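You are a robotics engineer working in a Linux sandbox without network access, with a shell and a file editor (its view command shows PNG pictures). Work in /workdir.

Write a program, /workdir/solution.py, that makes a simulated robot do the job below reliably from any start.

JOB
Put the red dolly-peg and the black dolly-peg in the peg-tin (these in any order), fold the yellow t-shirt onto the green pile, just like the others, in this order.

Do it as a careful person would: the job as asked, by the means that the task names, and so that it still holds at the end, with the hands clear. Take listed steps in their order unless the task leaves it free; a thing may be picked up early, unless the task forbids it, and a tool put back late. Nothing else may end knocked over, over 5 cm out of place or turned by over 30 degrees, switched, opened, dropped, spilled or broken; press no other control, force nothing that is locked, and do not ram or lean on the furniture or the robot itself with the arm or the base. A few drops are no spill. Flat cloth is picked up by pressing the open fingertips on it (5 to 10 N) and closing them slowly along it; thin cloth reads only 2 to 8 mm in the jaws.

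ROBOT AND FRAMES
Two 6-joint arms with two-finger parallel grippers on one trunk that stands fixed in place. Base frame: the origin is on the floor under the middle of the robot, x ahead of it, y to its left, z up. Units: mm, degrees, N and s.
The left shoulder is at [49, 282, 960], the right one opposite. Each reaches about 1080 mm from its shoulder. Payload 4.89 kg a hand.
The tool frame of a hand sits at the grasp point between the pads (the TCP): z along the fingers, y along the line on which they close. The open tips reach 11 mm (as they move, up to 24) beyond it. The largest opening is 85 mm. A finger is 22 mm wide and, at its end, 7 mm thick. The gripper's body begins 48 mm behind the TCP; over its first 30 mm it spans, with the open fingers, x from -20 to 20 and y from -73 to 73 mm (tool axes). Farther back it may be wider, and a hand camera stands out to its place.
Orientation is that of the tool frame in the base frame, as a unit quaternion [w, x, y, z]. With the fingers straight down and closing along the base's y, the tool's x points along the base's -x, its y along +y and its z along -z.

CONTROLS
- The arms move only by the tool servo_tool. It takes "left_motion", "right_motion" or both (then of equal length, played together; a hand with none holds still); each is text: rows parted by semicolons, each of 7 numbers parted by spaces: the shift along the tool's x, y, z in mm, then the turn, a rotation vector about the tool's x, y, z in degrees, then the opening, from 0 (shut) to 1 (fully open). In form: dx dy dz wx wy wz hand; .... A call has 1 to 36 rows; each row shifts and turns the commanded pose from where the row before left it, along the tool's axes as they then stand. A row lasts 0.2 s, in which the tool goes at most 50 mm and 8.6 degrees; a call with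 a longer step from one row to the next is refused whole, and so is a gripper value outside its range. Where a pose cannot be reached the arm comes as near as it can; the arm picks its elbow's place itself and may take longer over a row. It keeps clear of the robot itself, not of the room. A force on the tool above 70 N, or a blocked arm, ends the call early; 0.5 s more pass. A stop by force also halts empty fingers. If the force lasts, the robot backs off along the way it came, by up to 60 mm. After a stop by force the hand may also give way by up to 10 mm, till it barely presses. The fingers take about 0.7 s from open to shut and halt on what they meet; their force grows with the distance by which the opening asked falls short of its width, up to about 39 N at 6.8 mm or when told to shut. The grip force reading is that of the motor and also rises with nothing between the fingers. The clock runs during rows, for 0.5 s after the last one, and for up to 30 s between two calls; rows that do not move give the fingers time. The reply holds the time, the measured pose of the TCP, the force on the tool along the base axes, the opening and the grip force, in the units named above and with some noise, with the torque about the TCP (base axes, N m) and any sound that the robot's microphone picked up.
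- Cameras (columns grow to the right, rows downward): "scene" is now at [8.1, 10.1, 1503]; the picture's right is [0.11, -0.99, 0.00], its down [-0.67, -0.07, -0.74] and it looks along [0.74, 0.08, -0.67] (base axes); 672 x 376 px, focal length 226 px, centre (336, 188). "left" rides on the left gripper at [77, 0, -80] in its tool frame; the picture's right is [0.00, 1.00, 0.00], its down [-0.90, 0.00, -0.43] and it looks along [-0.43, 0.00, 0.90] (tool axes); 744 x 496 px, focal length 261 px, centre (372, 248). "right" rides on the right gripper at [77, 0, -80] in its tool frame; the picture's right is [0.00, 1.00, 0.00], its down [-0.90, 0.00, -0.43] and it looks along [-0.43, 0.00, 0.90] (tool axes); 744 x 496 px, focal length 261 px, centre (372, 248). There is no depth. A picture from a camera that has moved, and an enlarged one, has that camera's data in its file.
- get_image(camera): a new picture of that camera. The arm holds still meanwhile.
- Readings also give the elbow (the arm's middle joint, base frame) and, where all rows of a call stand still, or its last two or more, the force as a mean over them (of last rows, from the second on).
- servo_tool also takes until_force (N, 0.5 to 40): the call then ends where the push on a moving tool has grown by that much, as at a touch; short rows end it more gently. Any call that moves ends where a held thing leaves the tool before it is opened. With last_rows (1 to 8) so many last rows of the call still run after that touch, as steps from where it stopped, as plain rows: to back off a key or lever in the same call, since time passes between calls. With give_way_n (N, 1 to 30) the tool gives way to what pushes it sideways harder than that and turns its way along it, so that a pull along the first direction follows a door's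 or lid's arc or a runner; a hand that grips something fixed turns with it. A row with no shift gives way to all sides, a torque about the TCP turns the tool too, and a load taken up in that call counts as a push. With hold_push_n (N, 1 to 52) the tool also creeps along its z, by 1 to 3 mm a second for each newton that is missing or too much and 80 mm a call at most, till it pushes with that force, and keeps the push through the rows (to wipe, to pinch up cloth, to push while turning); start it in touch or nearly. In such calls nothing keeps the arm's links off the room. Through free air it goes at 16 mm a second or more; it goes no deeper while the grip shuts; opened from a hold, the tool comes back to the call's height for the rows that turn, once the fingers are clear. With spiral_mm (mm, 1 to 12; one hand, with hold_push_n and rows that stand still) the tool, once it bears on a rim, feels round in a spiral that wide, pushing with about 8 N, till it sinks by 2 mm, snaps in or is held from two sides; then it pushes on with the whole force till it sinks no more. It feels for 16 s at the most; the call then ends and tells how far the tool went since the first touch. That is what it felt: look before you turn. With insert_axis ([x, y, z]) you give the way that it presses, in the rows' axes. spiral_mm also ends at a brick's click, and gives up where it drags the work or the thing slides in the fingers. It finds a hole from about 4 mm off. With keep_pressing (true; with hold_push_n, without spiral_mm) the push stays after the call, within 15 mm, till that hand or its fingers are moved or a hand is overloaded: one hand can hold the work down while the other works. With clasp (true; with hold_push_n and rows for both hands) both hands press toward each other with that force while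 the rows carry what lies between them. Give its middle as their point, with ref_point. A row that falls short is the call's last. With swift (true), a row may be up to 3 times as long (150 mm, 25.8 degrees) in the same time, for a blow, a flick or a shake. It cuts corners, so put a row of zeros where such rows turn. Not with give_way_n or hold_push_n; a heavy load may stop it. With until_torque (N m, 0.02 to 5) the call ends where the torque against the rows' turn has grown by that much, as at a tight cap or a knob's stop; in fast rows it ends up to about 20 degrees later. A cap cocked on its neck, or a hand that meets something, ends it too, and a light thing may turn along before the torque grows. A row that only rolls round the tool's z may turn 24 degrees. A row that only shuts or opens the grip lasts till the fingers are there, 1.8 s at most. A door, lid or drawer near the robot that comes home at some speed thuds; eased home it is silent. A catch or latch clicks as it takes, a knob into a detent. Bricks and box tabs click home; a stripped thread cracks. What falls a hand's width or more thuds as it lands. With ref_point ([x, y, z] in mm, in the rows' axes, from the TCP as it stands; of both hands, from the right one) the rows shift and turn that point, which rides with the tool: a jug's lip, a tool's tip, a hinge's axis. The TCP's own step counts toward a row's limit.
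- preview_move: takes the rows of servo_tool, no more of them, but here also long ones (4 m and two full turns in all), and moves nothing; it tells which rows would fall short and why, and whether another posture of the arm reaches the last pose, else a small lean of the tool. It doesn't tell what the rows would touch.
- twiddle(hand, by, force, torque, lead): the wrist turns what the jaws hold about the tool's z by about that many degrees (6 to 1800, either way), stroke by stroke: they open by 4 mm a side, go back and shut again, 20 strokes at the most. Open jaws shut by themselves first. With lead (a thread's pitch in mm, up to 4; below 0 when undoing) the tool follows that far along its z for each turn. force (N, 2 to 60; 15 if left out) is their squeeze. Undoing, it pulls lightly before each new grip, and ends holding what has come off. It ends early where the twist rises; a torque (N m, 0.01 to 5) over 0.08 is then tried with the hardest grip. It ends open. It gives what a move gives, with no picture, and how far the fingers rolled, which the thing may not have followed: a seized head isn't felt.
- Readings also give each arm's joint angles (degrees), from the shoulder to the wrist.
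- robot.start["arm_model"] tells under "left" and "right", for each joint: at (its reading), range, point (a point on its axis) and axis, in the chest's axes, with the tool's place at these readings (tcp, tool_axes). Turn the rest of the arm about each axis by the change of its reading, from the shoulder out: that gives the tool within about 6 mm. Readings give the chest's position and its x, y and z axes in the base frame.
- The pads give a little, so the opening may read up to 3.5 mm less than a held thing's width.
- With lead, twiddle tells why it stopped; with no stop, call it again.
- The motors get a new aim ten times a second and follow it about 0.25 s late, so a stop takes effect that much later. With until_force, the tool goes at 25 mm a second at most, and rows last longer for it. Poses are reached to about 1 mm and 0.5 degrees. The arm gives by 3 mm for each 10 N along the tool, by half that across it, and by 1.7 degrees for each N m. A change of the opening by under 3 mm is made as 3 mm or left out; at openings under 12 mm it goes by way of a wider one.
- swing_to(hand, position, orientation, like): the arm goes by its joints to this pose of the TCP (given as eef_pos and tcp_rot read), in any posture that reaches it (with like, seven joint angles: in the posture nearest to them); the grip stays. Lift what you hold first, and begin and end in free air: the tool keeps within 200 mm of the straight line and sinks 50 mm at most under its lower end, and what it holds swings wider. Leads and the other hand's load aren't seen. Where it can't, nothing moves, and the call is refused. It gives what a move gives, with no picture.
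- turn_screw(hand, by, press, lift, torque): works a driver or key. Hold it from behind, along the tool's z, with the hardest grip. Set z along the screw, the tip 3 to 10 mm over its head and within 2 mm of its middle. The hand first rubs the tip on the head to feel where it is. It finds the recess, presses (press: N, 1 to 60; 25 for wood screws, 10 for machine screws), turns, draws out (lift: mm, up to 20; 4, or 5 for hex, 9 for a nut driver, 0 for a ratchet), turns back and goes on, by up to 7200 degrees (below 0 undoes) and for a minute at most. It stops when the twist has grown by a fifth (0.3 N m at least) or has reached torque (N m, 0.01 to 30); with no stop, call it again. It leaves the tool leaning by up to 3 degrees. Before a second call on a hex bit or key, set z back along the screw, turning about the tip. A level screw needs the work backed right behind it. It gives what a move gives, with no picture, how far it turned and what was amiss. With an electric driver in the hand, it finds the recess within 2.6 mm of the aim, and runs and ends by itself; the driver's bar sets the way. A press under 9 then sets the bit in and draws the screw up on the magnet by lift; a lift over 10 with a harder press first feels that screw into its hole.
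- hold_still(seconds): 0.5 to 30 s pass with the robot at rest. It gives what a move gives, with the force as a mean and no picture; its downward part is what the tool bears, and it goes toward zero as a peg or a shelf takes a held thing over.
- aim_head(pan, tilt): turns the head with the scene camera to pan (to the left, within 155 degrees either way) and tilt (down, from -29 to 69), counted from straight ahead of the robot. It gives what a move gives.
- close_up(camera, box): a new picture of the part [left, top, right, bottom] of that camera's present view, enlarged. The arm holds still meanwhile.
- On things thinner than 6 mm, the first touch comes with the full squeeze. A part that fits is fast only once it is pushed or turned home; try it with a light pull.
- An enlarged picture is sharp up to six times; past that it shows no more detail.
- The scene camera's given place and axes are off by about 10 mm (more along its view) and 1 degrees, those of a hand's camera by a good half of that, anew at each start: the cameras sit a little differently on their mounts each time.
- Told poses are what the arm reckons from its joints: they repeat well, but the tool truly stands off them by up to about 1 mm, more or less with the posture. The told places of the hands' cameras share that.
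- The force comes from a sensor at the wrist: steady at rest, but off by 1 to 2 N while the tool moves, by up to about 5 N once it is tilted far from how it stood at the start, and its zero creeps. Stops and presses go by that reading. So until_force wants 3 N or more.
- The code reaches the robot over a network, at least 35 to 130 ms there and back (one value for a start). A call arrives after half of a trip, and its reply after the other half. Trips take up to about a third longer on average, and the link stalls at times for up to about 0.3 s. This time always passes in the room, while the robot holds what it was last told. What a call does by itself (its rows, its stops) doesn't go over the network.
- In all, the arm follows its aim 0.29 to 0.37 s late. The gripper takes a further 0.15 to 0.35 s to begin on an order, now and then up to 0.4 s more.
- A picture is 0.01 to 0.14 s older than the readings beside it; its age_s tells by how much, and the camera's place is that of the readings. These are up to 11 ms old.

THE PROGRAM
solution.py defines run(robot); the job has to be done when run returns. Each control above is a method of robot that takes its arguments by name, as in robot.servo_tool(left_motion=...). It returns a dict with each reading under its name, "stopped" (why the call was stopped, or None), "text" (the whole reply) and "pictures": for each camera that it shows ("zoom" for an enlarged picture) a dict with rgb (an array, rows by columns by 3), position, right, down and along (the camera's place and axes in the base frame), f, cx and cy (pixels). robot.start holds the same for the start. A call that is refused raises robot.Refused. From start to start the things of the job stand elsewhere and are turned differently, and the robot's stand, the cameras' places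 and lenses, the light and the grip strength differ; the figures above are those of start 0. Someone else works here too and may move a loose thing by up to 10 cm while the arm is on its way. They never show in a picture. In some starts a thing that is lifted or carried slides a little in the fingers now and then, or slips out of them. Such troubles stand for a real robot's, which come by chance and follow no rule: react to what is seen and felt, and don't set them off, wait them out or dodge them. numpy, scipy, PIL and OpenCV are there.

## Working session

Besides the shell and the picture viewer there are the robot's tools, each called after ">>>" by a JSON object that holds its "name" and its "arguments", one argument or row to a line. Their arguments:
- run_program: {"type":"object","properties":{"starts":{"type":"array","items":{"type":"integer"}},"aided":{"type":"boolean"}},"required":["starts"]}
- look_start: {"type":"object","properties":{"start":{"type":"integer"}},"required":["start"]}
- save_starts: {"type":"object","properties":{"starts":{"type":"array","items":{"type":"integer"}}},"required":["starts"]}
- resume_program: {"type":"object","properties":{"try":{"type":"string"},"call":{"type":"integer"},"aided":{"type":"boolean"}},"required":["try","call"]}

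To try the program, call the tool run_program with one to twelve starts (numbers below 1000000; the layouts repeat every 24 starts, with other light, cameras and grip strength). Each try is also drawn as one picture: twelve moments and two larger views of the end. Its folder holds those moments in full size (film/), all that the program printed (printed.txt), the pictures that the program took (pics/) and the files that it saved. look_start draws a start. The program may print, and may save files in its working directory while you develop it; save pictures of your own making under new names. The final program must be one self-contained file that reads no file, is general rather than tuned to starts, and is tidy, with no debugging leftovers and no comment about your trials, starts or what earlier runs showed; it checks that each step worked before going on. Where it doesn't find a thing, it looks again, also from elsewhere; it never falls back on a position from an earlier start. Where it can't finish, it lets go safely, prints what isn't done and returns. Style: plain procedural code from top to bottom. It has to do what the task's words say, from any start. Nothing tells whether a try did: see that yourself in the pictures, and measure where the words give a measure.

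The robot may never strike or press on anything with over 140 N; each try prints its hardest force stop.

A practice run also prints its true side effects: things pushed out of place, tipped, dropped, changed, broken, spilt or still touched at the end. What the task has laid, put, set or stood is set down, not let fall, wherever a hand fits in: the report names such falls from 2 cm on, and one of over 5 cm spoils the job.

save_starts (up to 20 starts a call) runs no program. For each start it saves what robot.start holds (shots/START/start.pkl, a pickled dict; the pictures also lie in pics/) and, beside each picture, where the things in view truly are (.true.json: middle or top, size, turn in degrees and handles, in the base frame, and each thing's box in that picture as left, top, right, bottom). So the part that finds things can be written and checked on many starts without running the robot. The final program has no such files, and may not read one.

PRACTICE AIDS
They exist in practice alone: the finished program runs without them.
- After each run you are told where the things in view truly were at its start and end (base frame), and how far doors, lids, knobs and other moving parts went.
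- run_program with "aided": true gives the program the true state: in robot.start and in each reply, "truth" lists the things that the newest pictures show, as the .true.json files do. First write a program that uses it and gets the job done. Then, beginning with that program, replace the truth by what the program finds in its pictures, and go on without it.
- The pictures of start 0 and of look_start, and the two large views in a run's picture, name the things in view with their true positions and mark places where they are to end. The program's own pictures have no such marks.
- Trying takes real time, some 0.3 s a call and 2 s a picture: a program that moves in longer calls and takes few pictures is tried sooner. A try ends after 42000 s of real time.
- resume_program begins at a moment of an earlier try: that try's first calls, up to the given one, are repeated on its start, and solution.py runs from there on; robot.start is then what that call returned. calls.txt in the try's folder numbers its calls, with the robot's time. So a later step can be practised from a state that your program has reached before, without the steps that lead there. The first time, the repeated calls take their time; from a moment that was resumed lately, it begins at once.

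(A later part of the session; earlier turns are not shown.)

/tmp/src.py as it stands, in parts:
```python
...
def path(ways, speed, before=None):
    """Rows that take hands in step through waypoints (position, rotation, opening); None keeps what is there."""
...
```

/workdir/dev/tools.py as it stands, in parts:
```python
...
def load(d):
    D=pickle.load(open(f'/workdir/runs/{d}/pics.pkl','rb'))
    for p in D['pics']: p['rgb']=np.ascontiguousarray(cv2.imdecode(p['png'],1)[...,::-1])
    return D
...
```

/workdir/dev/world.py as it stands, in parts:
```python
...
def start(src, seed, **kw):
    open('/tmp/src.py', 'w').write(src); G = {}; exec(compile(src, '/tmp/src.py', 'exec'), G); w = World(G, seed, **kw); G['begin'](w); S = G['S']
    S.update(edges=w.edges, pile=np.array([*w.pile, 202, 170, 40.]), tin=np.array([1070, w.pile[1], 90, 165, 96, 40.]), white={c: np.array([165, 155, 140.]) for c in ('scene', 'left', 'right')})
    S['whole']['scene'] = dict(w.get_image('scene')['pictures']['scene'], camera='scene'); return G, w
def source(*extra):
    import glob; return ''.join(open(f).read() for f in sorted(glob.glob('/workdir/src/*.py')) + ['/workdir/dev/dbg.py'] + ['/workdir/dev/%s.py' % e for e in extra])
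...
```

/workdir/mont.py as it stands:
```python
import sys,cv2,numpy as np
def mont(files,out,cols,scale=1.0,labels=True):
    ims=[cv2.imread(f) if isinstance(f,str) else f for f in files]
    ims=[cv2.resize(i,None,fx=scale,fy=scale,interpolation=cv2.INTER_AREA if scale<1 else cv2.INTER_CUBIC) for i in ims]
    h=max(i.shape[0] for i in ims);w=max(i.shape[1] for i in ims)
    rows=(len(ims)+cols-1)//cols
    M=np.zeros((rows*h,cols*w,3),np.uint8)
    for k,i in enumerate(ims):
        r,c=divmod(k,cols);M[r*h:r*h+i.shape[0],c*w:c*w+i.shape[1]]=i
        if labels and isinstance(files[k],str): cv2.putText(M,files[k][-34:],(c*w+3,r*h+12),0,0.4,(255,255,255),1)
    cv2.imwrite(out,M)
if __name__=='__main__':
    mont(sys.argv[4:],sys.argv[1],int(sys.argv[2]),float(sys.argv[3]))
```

```bash
cd /workdir && cat dev/world.py dev/l4.py dev/l7.py; cat dev/cloth.py
```

```text
"""A stand-in robot round the rough cloth model."""
import sys; sys.path[:0] = ['/workdir/dev', '/workdir']
import numpy as np, cv2, pickle, os
from scipy.spatial.transform import Rotation as R
from cloth import Cloth
from jit import Jit
from mont import mont
cv2.setNumThreads(1)
NOISE = 1 + .25 * cv2.GaussianBlur(np.random.default_rng(0).normal(size=(600, 600)), (0, 0), 1.8)
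Z0 = np.array([0, 0, 740.0])
def raster():
    for t in range(I[0]):
        a = A[t, 0]; y = BF[t, 1]
        for r in range(BX[t, 1], BX[t, 3]):
            x = BF[t, 0]
            for c in range(BX[t, 0], BX[t, 2]):
                w = CX[t] * x + CY[t] * y + C0[t]
                if min(min(w.x, w.y), w.z) > -1e-9:
                    d = dot(w, A[t]); k = r * I[1] + c
                    if d > ZB[k]:
                        ZB[k] = d; ID[k] = t; BW[k] = w * A[t] / d
                x += 1.0
            y += 1.0
RE = dict(I=np.zeros(4, np.int64), BX=np.zeros((4000, 4), np.int64), ID=np.zeros(744 * 496, np.int64), ZB=np.zeros(744 * 496), BW=np.zeros((744 * 496, 4)), **{k: np.zeros((4000, 4)) for k in ('A', 'BF', 'CX', 'CY', 'C0')})
RASTER = Jit(raster, RE)
def rasterise(pix, invz, T, W, H):
    ok = np.nonzero((invz[T] > 0).all(1))[0]; P = pix[T[ok]]; n = len(ok)
    M = np.concatenate([P, np.ones((n, 3, 1))], 2); M[:, 0, 0] += 1e-7; M[:, 1, 1] += 1e-7; Mi = np.linalg.inv(M)
    lo = np.clip(np.ceil(P.min(1)), 0, (W, H)); hi = np.clip(np.floor(P.max(1)) + 1, 0, (W, H))
    RE['BX'][:n] = np.c_[lo, hi]; RE['BF'][:n, :2] = lo; RE['A'][:n, :3] = invz[T[ok]]
    for k, name in enumerate(('CX', 'CY', 'C0')): RE[name][:n, :3] = Mi[:, k]
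    RE['I'][:2] = n, W; RE['ID'][:] = n; RE['ZB'][:] = 0; RASTER()
    return np.append(ok, -1)[RE['ID'][:W * H]].reshape(H, W), RE['BW'][:W * H, :3].reshape(H, W, 3), RE['ZB'][:W * H].reshape(H, W)
def tube(a, b, r, n=8, r2=None):
    d = (b - a) / np.linalg.norm(b - a); u = np.cross(d, [.3, .5, .81]); u /= np.linalg.norm(u); v = np.cross(d, u)
    ring = np.array([u * np.cos(t) + v * np.sin(t) for t in np.arange(n) * 2 * np.pi / n])
    return np.vstack([a + r * ring, b + (r2 or r) * ring, a, b]), np.array([t for k in range(n) for j in [(k + 1) % n] for t in ((k, j, n + k), (j, n + j, n + k), (k, j, 2 * n), (n + k, n + j, 2 * n + 1))])
BOXT = np.array([(0,1,3),(0,3,2),(4,5,7),(4,7,6),(0,1,5),(0,5,4),(2,3,7),(2,7,6),(0,2,6),(0,6,4),(1,3,7),(1,7,5)])
def box(p, m, lo, hi): return p + np.array([(x, y, z) for x in (lo[0], hi[0]) for y in (lo[1], hi[1]) for z in (lo[2], hi[2])]) @ m.T, BOXT
def capsules(h, p, m):
    sg = 1.0 if h == 'left' else -1.0; base = np.array([60, 420 * sg, 960.]); z = m[:, 2]; w = p - 242 * z; d = w - base
    a = np.arctan2(d[1], d[0]) + sg * np.arcsin(134 / max(np.hypot(*d[:2]), 135)); u = np.array([np.cos(a), np.sin(a), 0]); n = np.array([-u[1], u[0], 0])
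    link = np.cross(z, n); link /= np.linalg.norm(link); end = w - 100 * link; r = (end - base) @ u; hh = end[2] - 960; D = min(np.hypot(r, hh), 816.9)
    e = np.arctan2(hh, r) + np.arccos((425 ** 2 + D * D - 392 ** 2) / (2 * 425 * D)); elbow = base + 425 * (u * np.cos(e) + np.array([0, 0, np.sin(e)])); w1 = base + r * u + [0, 0, hh]
    return [(p - 90 * z, w, 40), (w, end, 42), (end, w1, 42), (w1, elbow, 42), (elbow - sg * 138 * n, base - sg * 138 * n, 58), (elbow, elbow - sg * 138 * n, 60),
            (p + m @ [0, -50, -70], p + m @ [0, 50, -70], 24), (p + m @ [77, 0, -80], p + m @ [40, 0, -130], 17), (p + 12 * z, p - 50 * z, 16)]
def gap(A, B):
    t = np.linspace(0, 1, 9)[:, None]; f = lambda C: (np.concatenate([a + t * (b - a) for a, b, r in C]), np.repeat([c[2] for c in C], 9))
    (p, r), (q, s) = f(A), f(B); return (np.linalg.norm(p[:, None] - q, axis=2) - r[:, None] - s).min()
class World:
    class Refused(Exception): pass
    def __init__(s, G, seed=0, pile=None, near=590.0, **kw):
        s.G = G; s.rng = rng = np.random.default_rng(seed); s.c = Cloth(**{**dict(bend=16.0, damp=4.0), **kw}); s.t = 0; s.active = 0; s.warn = []; s.film = []; s.slip = 0
        py = rng.uniform(-600, -190); s.pile = np.array(pile if pile is not None else [rng.uniform(760, 850), py, rng.uniform(-30, 30)])
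        right = max(s.pile[1] - rng.uniform(290, 430), -1005); s.edges = (near, right, right + 1400); a = np.radians(s.pile[2])
        s.pm = np.array([[np.cos(a), -np.sin(a), 0], [np.sin(a), np.cos(a), 0], [0, 0, 1]])
        s.c.e['BOX'][:, :3] = [[*s.pile[:2], 33], s.pm[:, 0], s.pm[:, 1]]; s.c.e['P'][6] = near
        s.pose = {h: [np.array([540, y, 1130.]), np.diag([-1., 1, -1]), 85.0] for h, y in (('left', 610), ('right', -610))}
        s.held = {'left': None, 'right': None}; s.force = {h: np.zeros(3) for h in s.pose}; s.head = (4.0, 37.0); s.start = s.reply()
    def shove(s, a, b):
        """Fingertips go from a to b (n x 2) and push the pile."""
        old = s.pile.copy(); m0 = s.pm.copy(); on = (np.abs((s.c.X - [*s.pile[:2], 0]) @ s.pm)[:, :2] < (130, 110)).all(1).mean() > .7
        n = int(np.abs(b - a).max() / .5) + 1
        for k in range(1, n + 1):
            for p, v in zip(a + (b - a) * k / n, b - a):
                r = p - s.pile[:2]; loc = r @ s.pm[:2, :2]; d = np.array([110, 91.]) - np.abs(loc)
                if d.min() <= 0: continue
                i = d.argmin(); nrm = -np.sign(loc[i]) * s.pm[:2, i]; t = np.array([-nrm[1], nrm[0]]); q = np.array([-r[1], r[0]])
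                K = np.eye(2) + np.outer(q, q) / 85 ** 2; f = np.linalg.solve(K, v); f = nrm + np.clip(f @ t / max(f @ nrm, 1e-6), -.6, .6) * t
                f *= min(d[i], .6) / max((K @ f) @ nrm, .3); s.pile = s.pile + [*f, np.degrees(q @ f / 85 ** 2)]; s.pm = R.from_euler('z', s.pile[2], degrees=True).as_matrix()
        if on: s.c.X[:] = (s.c.X - [*old[:2], 0]) @ m0 @ s.pm.T + [*s.pile[:2], 0]
        s.c.e['BOX'][:, :3] = [[*s.pile[:2], 33], s.pm[:, 0], s.pm[:, 1]]
    def lay(s, x, y, deg, face_up=False):
        c = s.c; a = np.radians(deg); u = c.U[:, 0] * (1 if face_up else -1); v = c.U[:, 1] - 215
        c.X[:] = np.c_[x + v * np.cos(a) + u * np.sin(a), y + v * np.sin(a) - u * np.cos(a), 1 + 0 * u]; c.V[:] = 0
    def heap(s):
        c, rng = s.c, s.rng; x, y = rng.uniform(780, 880), s.pile[1] + rng.uniform(620, 760); s.lay(900, y, rng.uniform(0, 360), rng.random() < .3)
        t, w = c.material((rng.uniform(-110, 110), rng.uniform(130, 380))); c.hold([t], [w]); top = np.array([[x, y, 400.]]); c.run(1.3, top); c.run(.8, top)
        c.run(1.0, top + [*rng.normal(size=2) * 40, -290]); c.hold([], []); c.run(1.2); c.X[:, :2] += (x, y) - c.X[:, :2].mean(0); c.run(.3); c.V[:] = 0
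    def truth(s):
        c = s.c; return [dict(name='yellow harvest t-shirt', centre=c.X.mean(0) + Z0, own_corners=[c.where(u) + Z0 for u in ((153, 5), (-153, 5), (-241, 328), (241, 328))], neck=c.where((0, 415)) + Z0, lies_open=round(s.cover(), 2))]
    def cover(s):
        im = np.zeros((800, 1200), np.uint8)
        for t in ((s.c.X[s.c.T][..., :2] - (400, -1100))[..., ::-1] / 2 * 16).astype(np.int32): cv2.fillConvexPoly(im, t, 1, 8, 4)
        return (im.sum() * 4 - 0.5 * 4 * (cv2.morphologyEx(im, cv2.MORPH_GRADIENT, np.ones((2, 2))).sum())) / s.c.area
    def reply(s, stopped=None):
        r = dict(stopped=stopped, text='', clock=s.t)
        for h, (p, m, w) in s.pose.items():
            q = R.from_matrix(m).as_quat(); f = s.force[h].round(1).tolist()
            r.update({h + '_eef_pos': p.round(1).tolist(), h + '_tcp_rot': [q[3], *q[:3]], h + '_grip_width': max(w, min(1.5 + len(s.held[h][0]), 9) if s.held[h] else 0), h + '_force': f, h + '_mean force': f, h + '_finger_force': 0})
        return r
    def grab(s, h, w0):
        p, m, _ = s.pose[h]; c = s.c; T, B, L = [], [], []; tip = p + 22 * m[:, 2] - Z0; pitch = abs(m[2, 0])
        def column(x, y):
            q = tip + m[:, 0] * x + m[:, 1] * y; w = c.bary(c.X[:, :2], q[:2]); t = np.nonzero(w.min(1) >= 0)[0]; z = c.at(t, w[t])[:, 2] if len(t) else np.zeros(0)
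            keep = (z > tip[2] - 11 * pitch - 9) & (z < tip[2] + 75); o = np.argsort(-z[keep]); return t[keep][o], w[t][keep][o]
        for x in (-7, 7):
            used = []
            for y in (0, -w0 / 4, w0 / 4, -w0 / 2, w0 / 2):
                for t, w in zip(*column(x, y)):
                    uv = w @ c.U[c.T[t]]
                    if all(np.linalg.norm(uv - u) > w0 * .55 + 6 for u in used): used.append(uv); T.append(t); B.append(w)
        if T:
            now = c.at(T, B); goal = now.copy(); order = np.argsort(np.argsort(now[:, 2])) // 2
            goal[:, 2] += 1.0
            s.held[h] = [T, B, (goal + Z0 - p) @ m, (now + Z0 - p) @ m, 0.0]
        s.sync()
    def sync(s):
        H = [v for v in s.held.values() if v]; s.c.hold(sum([v[0] for v in H], []), sum([v[1] for v in H], []))
    def advance(s, dt):
        s.t += dt; H = {h: v for h, v in s.held.items() if v}
        if not H and np.percentile(np.abs(s.c.V), 99) < 6 and s.t > getattr(s, 'awake', 0): return
        if H: s.awake = s.t + .6
        elif s.t > getattr(s, 'awake', 0) + 1.5: s.c.V[:] = 0; return
        s.active += dt; tg = []
        for h, v in H.items():
            v[4] = min(1, v[4] + dt / .45); p, m, _ = s.pose[h]; tg.append(p - Z0 + (v[3] + v[4] * (v[2] - v[3])) @ m.T)
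        tg = np.concatenate(tg) if tg else None
        if H: tg[:, 2] = np.maximum(tg[:, 2], 1.0)
        F = s.c.run(dt, tg); k = 0; s.force = {h: np.zeros(3) for h in s.pose}
        for h, v in H.items(): s.force[h] = F[k:k + len(v[0])].sum(0); k += len(v[0])
    def hold_still(s, seconds): s.advance(seconds + .5); return s.reply()
    def aim_head(s, pan, tilt): s.head = (pan, tilt); return s.reply()
    def servo_tool(s, **kw):
        f = 3 if kw.get('swift') else 1; G = s.G
        rows = {h: np.array([[float(v) for v in r.split()] for r in kw[h + '_motion'].split(';')]) for h in s.pose if h + '_motion' in kw}; n = len(list(rows.values())[0]); assert n <= 36
        stopped = None; f0 = {h: s.force[h].copy() for h in s.pose}; s.advance(.15)
        for k in range(n):
            a = {h: list(s.pose[h]) for h in rows}; dt = .2
            for h in rows:
                r = rows[h][k]; assert np.linalg.norm(r[:3]) <= 50 * f and np.linalg.norm(r[3:6]) <= 8.6 * f, r
                if 'until_force' in kw: dt = max(dt, np.linalg.norm(r[:3]) / 25)
                if r[6] * 85 < a[h][2] - 1 and not s.held[h]:
                    s.wide = getattr(s, 'wide', {}); s.wide.setdefault(h, a[h][2])
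                    if r[6] * 85 < 14 and a[h][2] >= 14: s.grab(h, s.wide[h])
                else: getattr(s, 'wide', {}).pop(h, None)
                if r[6] * 85 > 15 and s.held[h] or s.held[h] and s.rng.random() < s.slip: s.held[h] = None; s.sync(); stopped = None if r[6] * 85 > 15 else 'the held thing left the tool'
            parts = int(np.ceil(dt / .1))
            for j in range(1, parts + 1):
                for h in rows:
                    r = rows[h][k]; p, m, w = a[h]; s.pose[h] = [p + m @ r[:3] * j / parts, m @ R.from_rotvec(r[3:6] * j / parts, degrees=True).as_matrix(), r[6] * 85]
                    if 'until_force' in kw and (f0[h] - s.force[h]) @ (m @ r[:3]) / (np.linalg.norm(r[:3]) + 1e-9) > kw['until_force'] * .4: stopped = 'the force changed'
                s.advance(dt / parts)
                if stopped: break
            for h in rows:
                p, m, w = s.pose[h]; left = G['reach_left'](h, p, m)
                if left < -3: s.warn.append(('reach', h, G['LOG']['tag'], int(left))); G['say']('WARN reach', h, p, np.array(G['posture'](h, p, m)))
                if np.linalg.norm(s.force[h]) > 12: s.warn.append(('pull', h, G['LOG']['tag'], int(np.linalg.norm(s.force[h]))))
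                pts = p + G['hand_shape'](w) @ m.T
                if pts[:, 2].min() < 736: s.warn.append(('table', h, G['LOG']['tag'], int(pts[:, 2].min())))
                loc = np.abs((pts - [*s.pile[:2], 740]) @ s.pm)
                if w > 80 and pts[:, 2].min() < 748:
                    tip = lambda p, m: np.array([p + 11 * m[:, 2] + k * 46 * m[:, 1] + 11 * np.sign(m[:2, 0] @ (s.pile[:2] - p[:2])) * m[:, 0] for k in (-1, 1)])[:, :2]
                    s.shove(tip(*a[h][:2]), tip(p, m))
                elif (loc < (105, 88, 38)).all(1).any(): s.warn.append(('pile', h, G['LOG']['tag'], 0))
            g = gap(*[capsules(h, *s.pose[h][:2]) for h in s.pose])
            if g < 15: s.warn.append(('arms', '', G['LOG']['tag'], int(g))); G['say']('WARN arms', g, s.pose['left'][0], s.pose['right'][0])
            if stopped: break
        s.advance(.5); return s.reply(stopped)
    def camera(s, name):
        if name == 'scene':
            a, t = np.radians(s.head); al = np.array([np.cos(a) * np.cos(t), np.sin(a) * np.cos(t), -np.sin(t)]); r = np.array([np.sin(a), -np.cos(a), 0])
            return dict(position=np.array([8., 10, 1503]), right=r, down=np.cross(al, r), along=al, f=226.0, cx=336.0, cy=188.0), 672, 376
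        p, m, _ = s.pose[name]
        return dict(position=p + m @ [77, 0, -80], right=m[:, 1], down=m @ [-.902, 0, -.432], along=m @ [-.432, 0, .902], f=261.0, cx=372.0, cy=248.0), 744, 496
    def render(s, cam, W, H, name='', arms=True, faces=False):
        c = s.c; parts = [(c.X + Z0, c.T), box(np.array([*s.pile[:2], 740]), s.pm, (-107, -88, 0), (107, 88, 41)), box(np.array([*s.pile[:2], 740]), s.pm, (-85, -35, 0), (-20, 35, 41.5))]
        for h, (p, m, w) in s.pose.items():
            if not arms: break
            parts += [box(p, m, (-11, sg * w / 2, -45), (11, sg * (w / 2 + 8), s.G['tip_reach'](w))) for sg in (-1, 1)]
            parts += [tube(*cp) for k, cp in enumerate(capsules(h, p, m)[:8]) if h != name or k == 6]
        off = np.cumsum([0] + [len(p[0]) for p in parts]); X = np.concatenate([p[0] for p in parts]); T = np.concatenate([p[1] + o for p, o in zip(parts, off)]); who = np.repeat(np.arange(len(parts)), [len(p[1]) for p in parts])
        A = np.stack([cam['right'], cam['down'], cam['along']], 1); L = (X - cam['position']) @ A; invz = np.where(L[:, 2] > 10, 1 / np.maximum(L[:, 2], 1), 0)
        ids, bw, zb = rasterise(cam['f'] * L[:, :2] * invz[:, None] + (cam['cx'] - .5, cam['cy'] - .5), invz, T, W, H)
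        u, v = np.meshgrid((np.arange(W, dtype='f4') + .5 - cam['cx']) / cam['f'], (np.arange(H, dtype='f4') + .5 - cam['cy']) / cam['f']); ray = [A[k, 0] * u + A[k, 1] * v + A[k, 2] for k in range(3)]
        d = (740 - cam['position'][2]) / np.minimum(ray[2], -1e-6); x = cam['position'][0] + d * ray[0]; y = cam['position'][1] + d * ray[1]
        table = (x > s.edges[0]) & (x < 1400) & (y > s.edges[1]) & (y < s.edges[2]); im = np.where(table[..., None], np.uint8([165, 155, 140]), np.uint8([95, 88, 82]))
        on = (ids >= 0) & ~(table & (zb * d < .999)); t = ids[on]; n = np.cross(X[T[:, 1]] - X[T[:, 0]], X[T[:, 2]] - X[T[:, 0]]); n /= np.linalg.norm(n, axis=1)[:, None] + 1e-9
        col = np.array([(165, 128, 40), (75, 110, 60), (90, 55, 100)] + [(45, 45, 45)] * len(parts), float)[who][t]
        front = (((cam['position'] - X[T[:, 0]]) * n).sum(1) > 0)[t]; cl = who[t] == 0; uv = (c.U[c.T[t[cl]]] * bw[on][cl][..., None]).sum(1)
< truncated lines 181-215 >
...    a0(dt); st['t'] += dt
        if st['t'] >= every - 1e-6 and len(frames) < count:
            st['t'] = 0; m = (w.c.X.max(0) + w.c.X.min(0)) / 2; v = np.array(view) / np.linalg.norm(view); r = np.cross(-v, [0, 0, 1.]); r /= np.linalg.norm(r)
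            cam = dict(position=m + Z0 + 5000 * v, right=r, down=np.cross(-v, r), along=-v, f=5000 * size / span, cx=size / 2, cy=size / 2)
            frames.append(np.ascontiguousarray(w.render(cam, size, size, arms=False, faces=True)['rgb'][..., ::-1]))
    w.advance = adv
    def stop(): w.advance = a0; w.film += frames
    return stop
from world import *
import time,sys
PILES={0:(765,-362,-11),1:(785,-456,15),5:(849,-488,19),9:(830,-712,-12),19:(761,-195,8),20:(846,-184,-16),22:(860,-240,-7),23:(780,-223,26),3:(778,-295,-5),10:(784,-365,-30),2:(800,-560,10),6:(770,-420,-20),7:(830,-330,25),13:(810,-500,-5),16:(770,-260,15)}
TINS={16:(1043,-223,-72),19:(1034,-148,-74),20:(1075,-258,89),22:(1079,-194,87),23:(1074,-194,-56)}
def make(k,seed=0,src='e11',**kw):
    G,w=start(source(src),seed,pile=PILES[k],near=638. if k==22 else 590.,**kw); S=G['S']
    S['pile'][:2]-=9*G['direction'](S['pile'][2]); S['pile'][2]-=1.5
    if k in TINS: S['tin'][:3]=TINS[k]
    S['robot']=G['_wrap_robot'](w); d0=G['describe']; h0=G['hanging_shirt']
    def describe(*a): w.snap(G['LOG']['tag'],span=700. if G['LOG']['tag'] not in('half','transfer','turn') else 400.); return d0(*a)
    def dev_hang(): w.snap('hang',span=400.)
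    G.update(describe=describe,dev_hang=dev_hang); return G,w
def finish(G,w,name,f):
    t=time.time()
    try: f()
    except Exception: import traceback; print(traceback.format_exc()[-400:])
    print(name,'real',round(time.time()-t),'active',round(w.active),'x',w.c.crossings(),sorted(set(x[:3] for x in w.warn)),flush=True)
    open('/tmp/log%s.txt'%name,'w').write('\n'.join(G['LOG']['lines'])); return w.film
def one(k):
    G,w=make(k); G['P'].update(G['VARIANTS'].get(k,{})); y=max(0,PILES[k][1]+370); w.lay(w.edges[0]+250,y,0); w.c.run(.3)
    f0=G['fit_shirt']; n=[0]
    def fit(s): n[0]+=1; l,m=f0(s); return l,(m if n[0]>2 else 9)
    G['fit_shirt']=fit
    return finish(G,w,k,G['chain'])
if __name__=='__main__': sheet(pmap(one,[int(a) for a in sys.argv[1:]]))
from l4 import *
def one(k):
    G,w=make(k); G['P'].update(G['VARIANTS'].get(k,{})); S=G['S']; w.lay(900,700,0); w.c.run(.1); G['make_room']()
    w.lay(w.edges[0]+228,G['work_middle'](),np.random.default_rng(k).uniform(-5,5)); w.c.run(.3); G['make_room']=lambda:0
    return finish(G,w,k,G['chain'])
if __name__=='__main__': sheet(pmap(one,[int(a) for a in sys.argv[1:]]))
"""A rough position-based model of the shirt (mm, s; z = 0 is the table top)."""
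import numpy as np, cv2
from scipy.spatial import Delaunay, cKDTree
from jit import Jit
HALF = [(158, 0), (158, 270), (205, 245), (250, 330), (140, 400), (52, 438), (22, 425)]
def outline(half=HALF):
    h = np.array(half, float); return np.vstack([h, (h * (-1, 1))[::-1]])
def mesh(step, seed=0):
    O = outline(); pts = []
    for a, b in zip(O, np.roll(O, -1, 0)):
        n = max(1, round(np.linalg.norm(b - a) / step)); pts += [a + (b - a) * k / n for k in range(n)]
    Of = O.astype(np.float32); rng = np.random.default_rng(seed)
    n = round(316 / step); su = 316 / n
    for u in (np.arange(-20, 40) * su - 158):
        for v in np.arange(0, 440, 270 / round(270 / step)):
            if cv2.pointPolygonTest(Of, (u, v), True) > .55 * step: pts.append(np.array([u, v]) + rng.normal(size=2) * .02)
    U = np.array(pts); T = Delaunay(U).simplices
    ar = lambda T: np.abs(np.linalg.det(U[T[:, 1:]] - U[T[:, :1]])) / 2
    T = T[ar(T) > 10]; T = T[[cv2.pointPolygonTest(Of, tuple(U[t].mean(0)), True) > 0 for t in T]]
    return U, T.astype(np.int64), ar(T)
def find_pairs():
    I[4] += 1
    for k in range(I[1]):
        n = PR[k, 0] * NT + PR[k, 1]; SG[n] = PS[k]; ST[n] = I[4]
    for k in range(I[3]):
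        n = QR[k, 0] * NE + QR[k, 1]; EG[n] = QS[k]; ET[n] = I[4]
    n = 0
    for t in range(NT):
        a = X[T[t, 0]]; b = X[T[t, 1]]; c = X[T[t, 2]]
        m = (a + b + c) / 3.0; r = TR[t] + MARGIN; r = r * r
        q = cross(b - a, c - a); q = q / sqrt(dot(q, q) + 1e-9)
        for i in range(N):
            d = X[i] - m
            if dot(d, d) < r:
                h = dot(d, q)
                if abs(h) < MARGIN and n < 39999:
                    e = U[i] - TC[t]
                    if i != T[t, 0] and i != T[t, 1] and i != T[t, 2]:
                        e = X[i] - a; f = cross(b - a, c - a); qq = 1.0 / (dot(f, f) + 1e-9); u = dot(cross(e, c - a), f) * qq; v = dot(cross(b - a, e), f) * qq
                        if min(min(u, v), 1.0 - u - v) > -0.4:
                            PR[n, 0] = i; PR[n, 1] = t; PS[n] = h / (abs(h) + 1e-12); j = i * NT + t
                            if ST[j] == I[4]:
                                PS[n] = SG[j]
                            if FREE[i] + FREE[T[t, 0]] * FREE[T[t, 1]] * FREE[T[t, 2]] != 2:
                                n += 1
    I[1] = n
    n = 0
    for k in range(NE):
        EM[k] = (X[E[k, 0]] + X[E[k, 1]]) * 0.5
    for k in range(NE):
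        m = EM[k]; a = X[E[k, 0]]; b = X[E[k, 1]] - a; r = EL[k] * 0.5 + MARGIN * 0.5
        for j in range(k):
            d = EM[j] - m; h = r + EL[j] * 0.5
            if dot(d, d) < h * h:
                e = EC[j] - EC[k]
                if E[j, 0] != E[k, 0] and E[j, 0] != E[k, 1] and E[j, 1] != E[k, 0] and E[j, 1] != E[k, 1]:
                    c = X[E[j, 0]]; f = X[E[j, 1]] - c; q = cross(b, f); qq = dot(q, q)
                    if qq > 500.0:
                        d = c - a; h = dot(d, q) / sqrt(qq)
                        if abs(h) < MARGIN * 0.7 and n < 39999:
                            u = dot(cross(d, f), q) / qq; v = dot(cross(d, b), q) / qq
                            if u > -0.2 and u < 1.2 and v > -0.2 and v < 1.2:
                                QR[n, 0] = k; QR[n, 1] = j; QS[n] = h / (abs(h) + 1e-12); i = k * NE + j
                                if ET[i] == I[4]:
                                    QS[n] = EG[i]
                                if FREE[E[k, 0]] * FREE[E[k, 1]] * FREE[E[j, 0]] * FREE[E[j, 1]] != 1:
                                    n += 1
    I[3] = n
def step():
    for s in range(I[0]):
        for i in range(N):
            F[i] = GRAV
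        for k in range(NB):
            i = B[k, 0]; j = B[k, 1]; l = B[k, 2]; n = B[k, 3]
            c = (X[i] + V[i] * P[5]) * K[k, 0] + (X[j] + V[j] * P[5]) * K[k, 1] + (X[l] + V[l] * P[5]) * K[k, 2] + (X[n] + V[n] * P[5]) * K[k, 3]
            c = c * P[0]
            F[i] -= c * K[k, 0]; F[j] -= c * K[k, 1]; F[l] -= c * K[k, 2]; F[n] -= c * K[k, 3]
        for i in range(N):
            X0[i] = X[i]; X[i] += (V[i] * P[1] + F[i] * DT) * DT
        for k in range(NE):
            i = E[k, 0]; j = E[k, 1]; d = X[j] - X[i]; h = 1.0 - EL[k] / sqrt(dot(d, d) + 1e-9)
            if h < 0.0:
                h = h * P[4]
            d = d * (h * EK[k] * 0.5); X[i] += d; X[j] -= d
        for k in range(I[1]):
            i = PR[k, 0]; t = PR[k, 1]; j = T[t, 0]; l = T[t, 1]; n = T[t, 2]
            a = X[j]; b = X[l] - a; c = X[n] - a; d = X[i] - a; q = cross(b, c); qq = 1.0 / (dot(q, q) + 1e-9)
            u = dot(cross(d, c), q) * qq; v = dot(cross(b, d), q) * qq; w = 1.0 - u - v
            q = q * sqrt(qq); h = dot(d, q)
            if min(min(u, v), w) < -0.06:
                PS[k] = h / (abs(h) + 1e-12)
                continue
            h = THICK - h * PS[k]
            if h > 0.0:
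                q = q * PS[k]; qq = 1.0 / (1.0 + u * u + v * v + w * w)
                d = X[i] - X0[i] - (X[j] - X0[j]) * w - (X[l] - X0[l]) * u - (X[n] - X0[n]) * v
                g = max(h * ALPHA - dot(d, q) * min(h * 0.3, 1.0), 0.0); d = d - q * dot(d, q); d = d * min(1.0, P[3] * g / sqrt(dot(d, d) + 1e-18))
                c = q * (max(h - g - SLOP, 0.0) * PUSH * qq); d = (q * g - d) * qq + c
                X[i] += d; X[j] -= d * w; X[l] -= d * u; X[n] -= d * v
                X0[i] += c; X0[j] -= c * w; X0[l] -= c * u; X0[n] -= c * v
        for k in range(I[3]):
            i = E[QR[k, 0], 0]; j = E[QR[k, 0], 1]; l = E[QR[k, 1], 0]; n = E[QR[k, 1], 1]
            a = X[i]; b = X[j] - a; c = X[l]; f = X[n] - c; d = c - a; q = cross(b, f); qq = 1.0 / (dot(q, q) + 1e-9)
            u = dot(cross(d, f), q) * qq; v = dot(cross(d, b), q) * qq; q = q * sqrt(qq); h = dot(d, q)
            if min(min(u, v), min(1.0 - u, 1.0 - v)) < -0.03 or qq > 0.002:
                QS[k] = h / (abs(h) + 1e-12)
                continue
            h = THICK * 0.85 - h * QS[k]
            if h > 0.0:
                q = q * QS[k]; qq = 0.5 / (1.0 + u * u + v * v - u - v)
                d = (X[l] - X0[l]) * (1.0 - v) + (X[n] - X0[n]) * v - (X[i] - X0[i]) * (1.0 - u) - (X[j] - X0[j]) * u
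                g = max(h * ALPHA - dot(d, q) * min(h * 0.3, 1.0), 0.0); d = d - q * dot(d, q); d = d * min(1.0, P[3] * g / sqrt(dot(d, d) + 1e-18))
                c = q * (max(h - g - SLOP, 0.0) * PUSH * qq); d = (q * g - d) * qq + c
                X[l] += d * (1.0 - v); X[n] += d * v; X[i] -= d * (1.0 - u); X[j] -= d * u
                X0[l] += c * (1.0 - v); X0[n] += c * v; X0[i] -= c * (1.0 - u); X0[j] -= c * u
        for k in range(I[2]):
            GX[k] += GV[k]; t = GT[k]; i = T[t, 0]; j = T[t, 1]; l = T[t, 2]
            d = (GX[k] - X[i] * GB[k, 0] - X[j] * GB[k, 1] - X[l] * GB[k, 2]) / dot(GB[k], GB[k])
            X[i] += d * GB[k, 0]; X[j] += d * GB[k, 1]; X[l] += d * GB[k, 2]; GF[k] += d
        for i in range(N):
            a = X[i]; h = 1.0 - a.z; q = UPV
            if a.x < P[6]:
                if P[6] - a.x > 1.0:
                    h = -1.0
            if h > 3.0:
                h = a.x - P[6] + 1.0; q = BACK
            d = a - BOX[0]; u = dot(d, BOX[1]); v = dot(d, BOX[2])
            b = max(abs(u) - P[7], 0.0) * (u / (abs(u) + 1e-9)) * BOX[1] + max(abs(v) - P[8], 0.0) * (v / (abs(v) + 1e-9)) * BOX[2] + max(d.z, 0.0) * UPV
            w = sqrt(dot(b, b) + 1e-12); mu = P[2]
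            if 9.0 - w > h and 9.0 - w > 0.0:
                h = 9.0 - w; q = b / w; mu = P[3]
            if h > 0.0:
                d = a - X0[i]; d = d - q * dot(d, q)
                a = a + q * h - d * min(1.0, mu * h / sqrt(dot(d, d) + 1e-18)); X[i] = a
            V[i] = (a - X0[i]) / DT
class Cloth:
    def __init__(s, spacing=20.0, bend=9.0, mu_table=0.6, mu_self=0.4, damp=2.0, soft=0.3, shear=0.1, dt=0.0008, untangle=True):
        U, T, area = mesh(spacing); s.U, s.T, s.dt, s.untangle = U, T, dt, untangle; N = len(U); pad = lambda a: np.ascontiguousarray(np.c_[a, np.zeros((len(a), 4 - a.shape[1]))])
        edges = {}
        for t in T:
            for k in range(3): edges.setdefault(tuple(sorted((t[k], t[k - 1]))), []).append(t[k - 2])
        E = np.array(list(edges), np.int64); E = np.ascontiguousarray(E[np.random.default_rng(0).permutation(len(E))]); B = []; K = []
        cot = lambda a, b: a @ b / abs(a[0] * b[1] - a[1] * b[0])
        for (i, j), o in edges.items():
            if len(o) == 2:
                e = U[j] - U[i]; c = [cot(e, U[o[0]] - U[i]), cot(e, U[o[1]] - U[i]), cot(-e, U[o[0]] - U[j]), cot(-e, U[o[1]] - U[j])]
                A = sum(abs(e[0] * (U[k] - U[i])[1] - e[1] * (U[k] - U[i])[0]) / 2 for k in o)
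                B.append((i, j, *o)); K.append(np.array([c[2] + c[3], c[0] + c[1], -c[0] - c[2], -c[1] - c[3]]) / np.sqrt(A))
        z = lambda *n: np.zeros(n); zi = lambda *n: np.zeros(n, np.int64); s.area = area.sum()
        s.e = e = dict(N=N, NT=len(T), NE=len(E), NB=len(B), U=pad(U), T=np.ascontiguousarray(T), E=E, B=np.array(B, np.int64), K=np.array(K), X=pad(np.c_[U, np.ones(N)]), X0=z(N, 4), V=z(N, 4), F=z(N, 4),
                 EL=np.linalg.norm(U[E[:, 0]] - U[E[:, 1]], axis=1), EC=pad(U[E].mean(1)), EM=z(len(E), 4), TC=pad(U[T].mean(1)), TR=np.linalg.norm(U[T] - U[T].mean(1, keepdims=True), axis=2).max(1),
                 SG=z(N * len(T)), ST=zi(N * len(T)), EG=z(len(E) ** 2), ET=zi(len(E) ** 2), FREE=zi(N), PR=zi(40000, 2), PS=z(40000), QR=zi(40000, 2), QS=z(40000), I=zi(8), GX=z(200, 4), GV=z(200, 4), GB=z(200, 4), GF=z(200, 4), GT=zi(200), BOX=z(3, 4),
                 P=np.array([bend ** 3 * 9810 / (s.area / N), 1 - damp * dt, mu_table, mu_self, soft, 0.01, -1e4, 98.0, 80.0]), NEAR2=float((0.9 * spacing) ** 2),
                 ALPHA=0.02, SLOP=1.7, PUSH=0.5, EK=np.where(np.abs(U[E[:, 0]] - U[E[:, 1]]).min(1) > 0.8 * spacing, shear, 1.0), MARGIN=8.0, THICK=3.0, DT=dt, GRAV=[0, 0, -9810.0, 0], UPV=[0, 0, 1.0, 0], BACK=[-1.0, 0, 0, 0])
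        e['BOX'][:] = [[5000, 0, 33, 0], [1, 0, 0, 0], [0, 1, 0, 0]]
        s.X = e['X'][:, :3]; s.V = e['V'][:, :3]; s.pairs = Jit(find_pairs, e); s.step = Jit(step, e)
    def run(s, seconds, targets=None):
        """Advance; the held points go straight to the targets. Returns the mean force (N) on each, for a 55 g shirt."""
        e = s.e; chunks = max(1, round(seconds / (10 * s.dt))); e['I'][0] = 10; n = e['I'][2]; e['GF'][:] = 0
        if n: e['GV'][:n, :3] = (targets - e['GX'][:n, :3]) / (10 * chunks)
        for _ in range(chunks):
            s.pairs(); s.step()
            if s.untangle and e['I'][4] % 25 == 0: s.crossings(True)
        return -e['GF'][:n, :3] / (10 * chunks) / s.dt ** 2 * 0.055 / len(s.U) / 1000
    def hold(s, tris, bary):
        e = s.e; n = e['I'][2] = len(tris)
        if n: e['GT'][:n] = tris; e['GB'][:n, :3] = bary; e['GX'][:n, :3] = s.at(tris, bary)
    def at(s, tris, bary): return (s.X[s.T[tris]] * np.asarray(bary)[..., None]).sum(1)
    def bary(s, P, q):
        a, b, c = (P[s.T[:, k]] for k in range(3)); cr = lambda a, b: a[:, 0] * b[:, 1] - a[:, 1] * b[:, 0]
        d = cr(b - a, c - a) + 1e-9; u = cr(q - a, c - a) / d; v = cr(b - a, q - a) / d
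        return np.stack([1 - u - v, u, v], 1)
    def material(s, uv):
        w = s.bary(s.U, np.asarray(uv, float)); t = w.min(1).argmax(); return t, w[t]
    def where(s, uv):
        t, w = s.material(uv); return s.at([t], [w])[0]
    def crossings(s, free=False):
        e = s.e; E = e['E']; X = s.X; a = X[s.T[:, 0]]; b = X[s.T[:, 1]] - a; c = X[s.T[:, 2]] - a; n = np.cross(b, c); p = X[E[:, 0]]; d = X[E[:, 1]] - p
        o = cKDTree(p + d / 2).sparse_distance_matrix(cKDTree(a + (b + c) / 3), 26, output_type='ndarray'); k, t = o['i'], o['j']
        ok = ~(E[k][:, :, None] == s.T[t][:, None]).any((1, 2)); k, t = k[ok], t[ok]; dt = lambda a, b: (a * b).sum(1)
        f = dt(a[t] - p[k], n[t]) / (dt(d[k], n[t]) + 1e-12); q = p[k] + d[k] * f[:, None] - a[t]; u = dt(np.cross(q, c[t]), n[t]) / dt(n[t], n[t]); v = dt(np.cross(b[t], q), n[t]) / dt(n[t], n[t])
        hit = (f > 0) & (f < 1) & (u > 0) & (v > 0) & (u + v < 1)
        if free:
            m = np.zeros(len(X), bool); m[E[k[hit]]] = True; m[s.T[t[hit]]] = True; m[s.T[m[s.T].sum(1) >= 2]] = True; e['FREE'][:] = m
        return int(hit.sum())
```

```bash
cd /workdir && sed -n 178,218p dev/world.py; grep -n "half = \|half=\|ways, margin" dev/old4_e_cloth.py dev/old3_e_cloth.py; ls runs | tail -30; cat dev/t12.py dev/tools.py
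```

```text
        on = (ids >= 0) & ~(table & (zb * d < .999)); t = ids[on]; n = np.cross(X[T[:, 1]] - X[T[:, 0]], X[T[:, 2]] - X[T[:, 0]]); n /= np.linalg.norm(n, axis=1)[:, None] + 1e-9
        col = np.array([(165, 128, 40), (75, 110, 60), (90, 55, 100)] + [(45, 45, 45)] * len(parts), float)[who][t]
        front = (((cam['position'] - X[T[:, 0]]) * n).sum(1) > 0)[t]; cl = who[t] == 0; uv = (c.U[c.T[t[cl]]] * bw[on][cl][..., None]).sum(1)
        cc = col[cl]; pr = front[cl] & (uv[:, 1] < 305) & (np.abs(uv[:, 0]) < (uv[:, 1] - 232) * .55); cc[pr] = (100, 55, 95)
        cc *= NOISE[(uv[:, 1] + 30).astype(int), (uv[:, 0] + 300).astype(int)][:, None]
        if faces: cc[~front[cl]] = (190, 110, 50); cc[(uv[:, 1] > 395) & (np.abs(uv[:, 0]) < 55)] *= .6; cc[uv[:, 1] < 12] *= .75
        col[cl] = cc; im[on] = np.clip(col * (.6 + .45 * np.abs(n @ [.3, .25, .92]))[t][:, None], 0, 255)
        return dict(cam, rgb=im)
    def get_image(s, camera):
        return dict(pictures={camera: s.render(*s.camera(camera), camera)}, truth=s.truth())
    def close_up(s, camera, box):
        cam, W, H = s.camera(camera); k = min(W / (box[2] - box[0]), H / (box[3] - box[1]))
        cam.update(f=cam['f'] * k, cx=(cam['cx'] - (box[0] + box[2]) / 2) * k + W / 2, cy=(cam['cy'] - (box[1] + box[3]) / 2) * k + H / 2)
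        return dict(pictures=dict(zoom=s.render(cam, W, H, camera)), truth=s.truth())
    def snap(s, label='', size=200, span=700.0, centre=None):
        m = (s.c.X.max(0) + s.c.X.min(0)) / 2 if centre is None else centre; high = s.c.X[:, 2].max() > 160
        cam = dict(position=m + Z0 + [-5000, 0, 0], right=[0, -1., 0], down=[0, 0, -1.], along=[1., 0, 0]) if high else dict(position=np.array([m[0], m[1], 5740.]), right=[0, -1., 0], down=[-1., 0, 0], along=[0, 0, -1.])
        im = np.ascontiguousarray(s.render(dict(cam, f=5000 * size / span, cx=size / 2, cy=size / 2), size, size, arms=False, faces=True)['rgb'][..., ::-1])
        for h in s.pose:
            if s.held[h]:
                d = s.pose[h][0] + 20 * s.pose[h][1][:, 2] - cam['position']; cv2.circle(im, tuple((np.array([d @ cam['right'], d @ cam['down']]) * size / span + size / 2).astype(int)), 3, (0, 0, 0), -1)
        cv2.putText(im, label, (2, 11), 0, .38, (255, 255, 255), 1); s.film.append(im); return im
def start(src, seed, **kw):
    open('/tmp/src.py', 'w').write(src); G = {}; exec(compile(src, '/tmp/src.py', 'exec'), G); w = World(G, seed, **kw); G['begin'](w); S = G['S']
    S.update(edges=w.edges, pile=np.array([*w.pile, 202, 170, 40.]), tin=np.array([1070, w.pile[1], 90, 165, 96, 40.]), white={c: np.array([165, 155, 140.]) for c in ('scene', 'left', 'right')})
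    S['whole']['scene'] = dict(w.get_image('scene')['pictures']['scene'], camera='scene'); return G, w
def source(*extra):
    import glob; return ''.join(open(f).read() for f in sorted(glob.glob('/workdir/src/*.py')) + ['/workdir/dev/dbg.py'] + ['/workdir/dev/%s.py' % e for e in extra])
def sheet(films, out='/workdir/v/a.png', cols=None):
    cols = cols or max(map(len, films)); z = np.zeros_like(films[0][0]); mont([im for f in films for im in (f + [z] * cols)[:cols]], out, cols)
def pmap(f, items):
    import multiprocessing as mp
    with mp.get_context('fork').Pool(2) as p: return p.map(f, items, 1)
def filming(w, every=.4, span=560., size=170, view=(-.35, -.75, .55), count=14):
    """Take oblique pictures while the world advances."""
    a0 = w.advance; st = dict(t=0); frames = []
    def adv(dt):
        a0(dt); st['t'] += dt
        if st['t'] >= every - 1e-6 and len(frames) < count:
            st['t'] = 0; m = (w.c.X.max(0) + w.c.X.min(0)) / 2; v = np.array(view) / np.linalg.norm(view); r = np.cross(-v, [0, 0, 1.]); r /= np.linalg.norm(r)
            cam = dict(position=m + Z0 + 5000 * v, right=r, down=np.cross(-v, r), along=-v, f=5000 * size / span, cx=size / 2, cy=size / 2)
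dev/old4_e_cloth.py:5:P = dict(opening=30.0, hem_open=33.0, hem_inset=26.0, squeeze=False, spread=False, relax=8.0, side_half=97.0, length=226.0,
dev/old4_e_cloth.py:276:    ways, margin = np.arange(-30.0, 31.0, 7.5), np.clip(415.0 - length, 10.0, 30.0)
dev/old4_e_cloth.py:277:    half = [(behind, max(apart / 2 + 25, 200) if behind < 100 else 200) for behind in np.linspace(-15, length, 7)]
dev/old4_e_cloth.py:279:        ways, margin = ways + 180, 14.0
dev/old4_e_cloth.py:280:        half = [(-12, 160), (100, 160), (220, 160), (235, 205), (300, 210), (350, 180), (length + 15, 55)]
dev/old4_e_cloth.py:282:        ways, margin, half = [-89.0], 25.0, [(behind, 160) for behind in (-12, 200, length)]
dev/old3_e_cloth.py:5:P = dict(opening=30.0, hem_close=90.0, hem_inset=22.0, spread=False, relax=8.0, side_close=0.0, side_half=95.0, flip=True,
dev/old3_e_cloth.py:224:        half = [(-12, 160), (100, 160), (220, 160), (235, 205), (300, 210), (350, 180), (length + 15, 55)]
dev/old3_e_cloth.py:226:        half = [(behind, max(apart / 2 + 25, 200) if behind < 100 else 200) for behind in np.linspace(-15, length, 7)]
010_start1
011_start1
012_start1
012_start10
012_start20
012_start22
012_start23
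012_start9
013_start0
013_start1
013_start10
013_start13
013_start19
013_start20
013_start22
013_start3
013_start5
013_start9
014_start0
014_start1
014_start13
014_start16
014_start19
014_start2
014_start22
014_start23
014_start5
014_start6
014_start7
014_start9
from t9 import *
import re
def fine(r,a,b,level,pile=None,size=340,cam=1):
    setup(a,r); m=G['footprint']([a,b],level); c=G['table_cells']()[m]; c=(c.max(0)+c.min(0))/2
    low,high=c-size/2,c+size/2-.01
    im=top((a,b)[cam],low,high,z=740+level,step=.85)
    if pile is not None:
        pts=G['to_table']([*pile[:3],0],[(94.5*i,114.5*j+7) for i,j in ((1,1),(1,-1),(-1,-1),(-1,1))])
        cv2.polylines(im,[((high-pts)[:,::-1]/.85).astype(np.int32)],True,(255,0,0),1)
    cv2.putText(im,r[4:]+' '+a['tag']+' #%d'%a['n'],(3,12),0,.45,(0,0,0)); return im
def pile_at(r,n):
    p=None
    for l in open(f'runs/{r}/log.txt'):
        if l.startswith('#%d '%n): return p
        if l.startswith('   pile'): p=np.array(eval(re.findall(r'\[[^\]]*\]',l)[0]))
if __name__=='__main__':
    ims=[]
    for r in sys.argv[1:]:
        D,st=stages(r); row=[]
        for a,b in st:
            if a['tag'] in('half','turn'): row.append(fine(r,a,b,12.))
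            if a['tag']=='transfer': row.append(fine(r,a,b,52.,pile_at(r,a['n'])))
        row.append(fine(r,*st[-1],52.))
        p=[p for p in D['pics'] if p['camera']=='scene'][-1]; im=bgr(p,'')[:,120:552]; row.append(cv2.resize(im,(400,400)))
        ims+=(row+[np.zeros_like(row[0])]*5)[:5 if len(row)>4 else 4]
    mont(ims,'v/a.png',5 if len(row)>4 else 4)
import pickle,numpy as np,cv2,sys,glob,os
sys.path.insert(0,'/workdir')
from mont import mont
def load(d):
    D=pickle.load(open(f'/workdir/runs/{d}/pics.pkl','rb'))
    for p in D['pics']: p['rgb']=np.ascontiguousarray(cv2.imdecode(p['png'],1)[...,::-1])
    return D
def bgr(p,label=None):
    im=np.ascontiguousarray((p['rgb'] if isinstance(p,dict) else p)[...,::-1])
    if label is None and isinstance(p,dict): label='%d %s'%(p['n'],p['tag'])
    if label: cv2.putText(im,label,(4,22),0,.7,(0,0,0),4);cv2.putText(im,label,(4,22),0,.7,(255,255,255),1)
    return im
def runs(n):
    return sorted([os.path.basename(d) for d in glob.glob('/workdir/runs/%03d_*'%n)],key=lambda s:int(s.split('start')[1].split('_')[0]))
```

```bash
cd /workdir && python3 -c "
import pickle,numpy as np
d=pickle.load(open('shots/0/start.pkl','rb'))
for h in ('left','right'):
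    print(h); m=d['arm_model'][h]
    for k,v in (m.items() if isinstance(m,dict) else enumerate(m)): print(k,v)
"; for d in runs/014*/*/ runs/014*/; do ls $d | head -3; done 2>/dev/null | head -10
```

```text
left
at [4.41, -4.32, 0.0, 105.6, 101.29, 89.98, 4.36]
range [[-170.0, 170.0], [-95.0, 112.0], [0.0, 0.0], [2.0, 164.0], [-66.0, 273.0], [-170.0, 170.0], [-175.0, 175.0]]
point [[60.0, 420.0, 0.0], [49.4, 282.4, 0.0], [49.4, 282.4, 0.0], [27.5, 415.5, 423.8], [410.8, 385.9, 347.1], [401.1, 259.3, 347.1], [500.8, 251.6, 247.2]]
axis [[0.0, 0.0, -1.0], [0.0769, 0.997, 0.0], [0.0, 0.0, 0.0], [0.0769, 0.997, 0.0], [-0.0769, -0.997, 0.0], [0.997, -0.0769, 0.0003], [-0.0002, 0.0004, 1.0]]
slides [False, False, False, False, False, False, False]
tcp [500.8, 251.5, 105.1]
tool_axes [[-1.0, 0.0008, -0.0002], [0.0008, 1.0, -0.0004], [0.0002, -0.0004, -1.0]]
right
at [15.67, 9.23, 0.0, 100.35, 109.58, 90.01, 15.7]
range [[-170.0, 170.0], [-95.0, 112.0], [0.0, 0.0], [2.0, 164.0], [-66.0, 273.0], [-170.0, 170.0], [-175.0, 175.0]]
point [[60.0, -420.0, 0.0], [22.7, -287.1, 0.0], [22.7, -287.1, 0.0], [123.7, -394.9, 419.5], [479.3, -295.1, 288.1], [445.0, -172.8, 288.1], [541.3, -145.8, 188.1]]
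axis [[0.0, 0.0, 1.0], [-0.2701, 0.9628, 0.0], [0.0, 0.0, 0.0], [-0.2701, 0.9628, 0.0], [0.2701, -0.9628, 0.0], [-0.9628, -0.2701, 0.0], [0.0001, -0.0002, -1.0]]
slides [False, False, False, False, False, False, False]
tcp [541.3, -145.9, 46.1]
tool_axes [[-1.0, 0.0006, -0.0001], [0.0006, 1.0, -0.0002], [0.0001, -0.0002, -1.0]]
00_0s.png
01_15s.png
02_36s.png
000_left.json
000_left.png
000_right.json
00_0s.png
01_15s.png
02_44s.png
000_left.json
```

```bash
cd /workdir/dev && cat > joints.py <<'E'
import numpy as np
def joints(h,p,m):
    sg = 1.0 if h == 'left' else -1.0; base = np.array([60, 420 * sg, 960.]); z = m[:, 2]; w = p - 242 * z; d = w - base
    a = np.arctan2(d[1], d[0]) + sg * np.arcsin(134 / max(np.hypot(*d[:2]), 135)); u = np.array([np.cos(a), np.sin(a), 0]); n = np.array([-u[1], u[0], 0])
    link = np.cross(z, n); link /= np.linalg.norm(link); end = w - 100 * link; r = (end - base) @ u; hh = end[2] - 960; D = min(np.hypot(r, hh), 816.9)
    sh = 90 - np.degrees(np.arctan2(hh, r) + np.arccos((425 ** 2 + D * D - 392 ** 2) / (2 * 425 * D))); el = 180 - np.degrees(np.arccos((425**2+392**2-D*D)/(2*425*392)))
    return np.array([np.degrees(a), sh, el, sh + el + np.degrees(np.arctan2(link[2], link @ u)), np.degrees(np.arccos(z @ n))])
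E
cat > /tmp/j.py <<'E'
import sys; sys.path.insert(0,'/workdir/dev')
from world import *
from joints import joints
G,w=start(source(),0); g=type('g',(),G)
for pitch in (65,70,75,80,90):
  for yaw in (10,17,25):
    out=[]
    for h,y in (('left',72),('right',-72),('left',140),('right',-4)):
      s=G['SIDE'][h]; m=G['tool'](-s*yaw,pitch)@G['spin'](G['UP'],90*s)
      for back,z in ((0,735),(45,735)):
        p=np.array([584.,y,z])-24*m[:,2]-[back,0,0]; out.append(joints(h,p,m)[3])
    m=G['tool'](-yaw,pitch)@G['spin'](G['UP'],90);p=np.array([584.,72,735])-24*m[:,2]
    print(pitch,yaw,np.round(out),joints('left',p,m).round(),m[:,0].round(2),np.round(G['posture']('left',p,m),1))
E
python3 /tmp/j.py
```

```text
65 10 [248. 252. 248. 252. 256. 263. 239. 242.] [-28.  64. 120. 248.  74.] [ 0.17  0.98 -0.  ] [409.9 -82.1   1. ]
65 17 [251. 256. 251. 256. 259. 266. 243. 247.] [-24.  64. 122. 251.  84.] [ 0.29  0.96 -0.  ] [422.3 -87.    1. ]
65 25 [253. 259. 253. 259. 259. 267. 246. 251.] [-19.  64. 124. 253.  96.] [ 0.42  0.91 -0.  ] [432.7 -92.6   1. ]
70 10 [255. 259. 255. 259. 263. 269. 246. 249.] [-29.  67. 118. 255.  72.] [ 0.17  0.98 -0.  ] [396.2 -83.4   1. ]
70 17 [258. 263. 258. 263. 266. 273. 250. 254.] [-24.  68. 120. 258.  83.] [ 0.29  0.96 -0.  ] [409.2 -87.5   1. ]
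70 25 [260. 266. 260. 266. 266. 274. 253. 257.] [-19.  68. 122. 260.  96.] [ 0.42  0.91 -0.  ] [419.9 -92.2   1. ]
75 10 [261. 265. 261. 265. 269. 275. 252. 255.] [-29.  71. 115. 261.  72.] [ 0.17  0.98 -0.  ] [380.  -84.9   0.9]
75 17 [264. 269. 264. 269. 272. 279. 256. 260.] [-24.  72. 118. 264.  83.] [ 0.29  0.96 -0.  ] [393.4 -88.1   1. ]
75 25 [266. 272. 266. 272. 273. 280. 259. 264.] [-19.  72. 119. 266.  96.] [ 0.42  0.91 -0.  ] [404.3 -91.7   1. ]
80 10 [267. 271. 267. 271. 275. 281. 258. 261.] [-29.  75. 112. 267.  71.] [ 0.17  0.98 -0.  ] [361.5 -86.5   0.9]
80 17 [270. 275. 270. 275. 277. 284. 261. 265.] [-24.  75. 115. 270.  83.] [ 0.29  0.96 -0.  ] [375.4 -88.7   1. ]
80 25 [272. 278. 272. 278. 279. 286. 264. 269.] [-19.  76. 117. 272.  96.] [ 0.42  0.91 -0.  ] [386.3 -91.1   1. ]
90 10 [276. 281. 276. 281. 284. 290. 268. 272.] [-29.  81. 105. 276.  71.] [ 0.17  0.98 -0.  ] [319.6 -90.    0.9]
90 17 [279. 284. 279. 284. 287. 293. 271. 275.] [-25.  82. 108. 279.  82.] [ 0.29  0.96 -0.  ] [333.9 -90.    1. ]
90 25 [281. 287. 281. 287. 288. 295. 274. 279.] [-18.  82. 109. 281.  97.] [ 0.42  0.91 -0.  ] [344.5 -90.    1. ]
```

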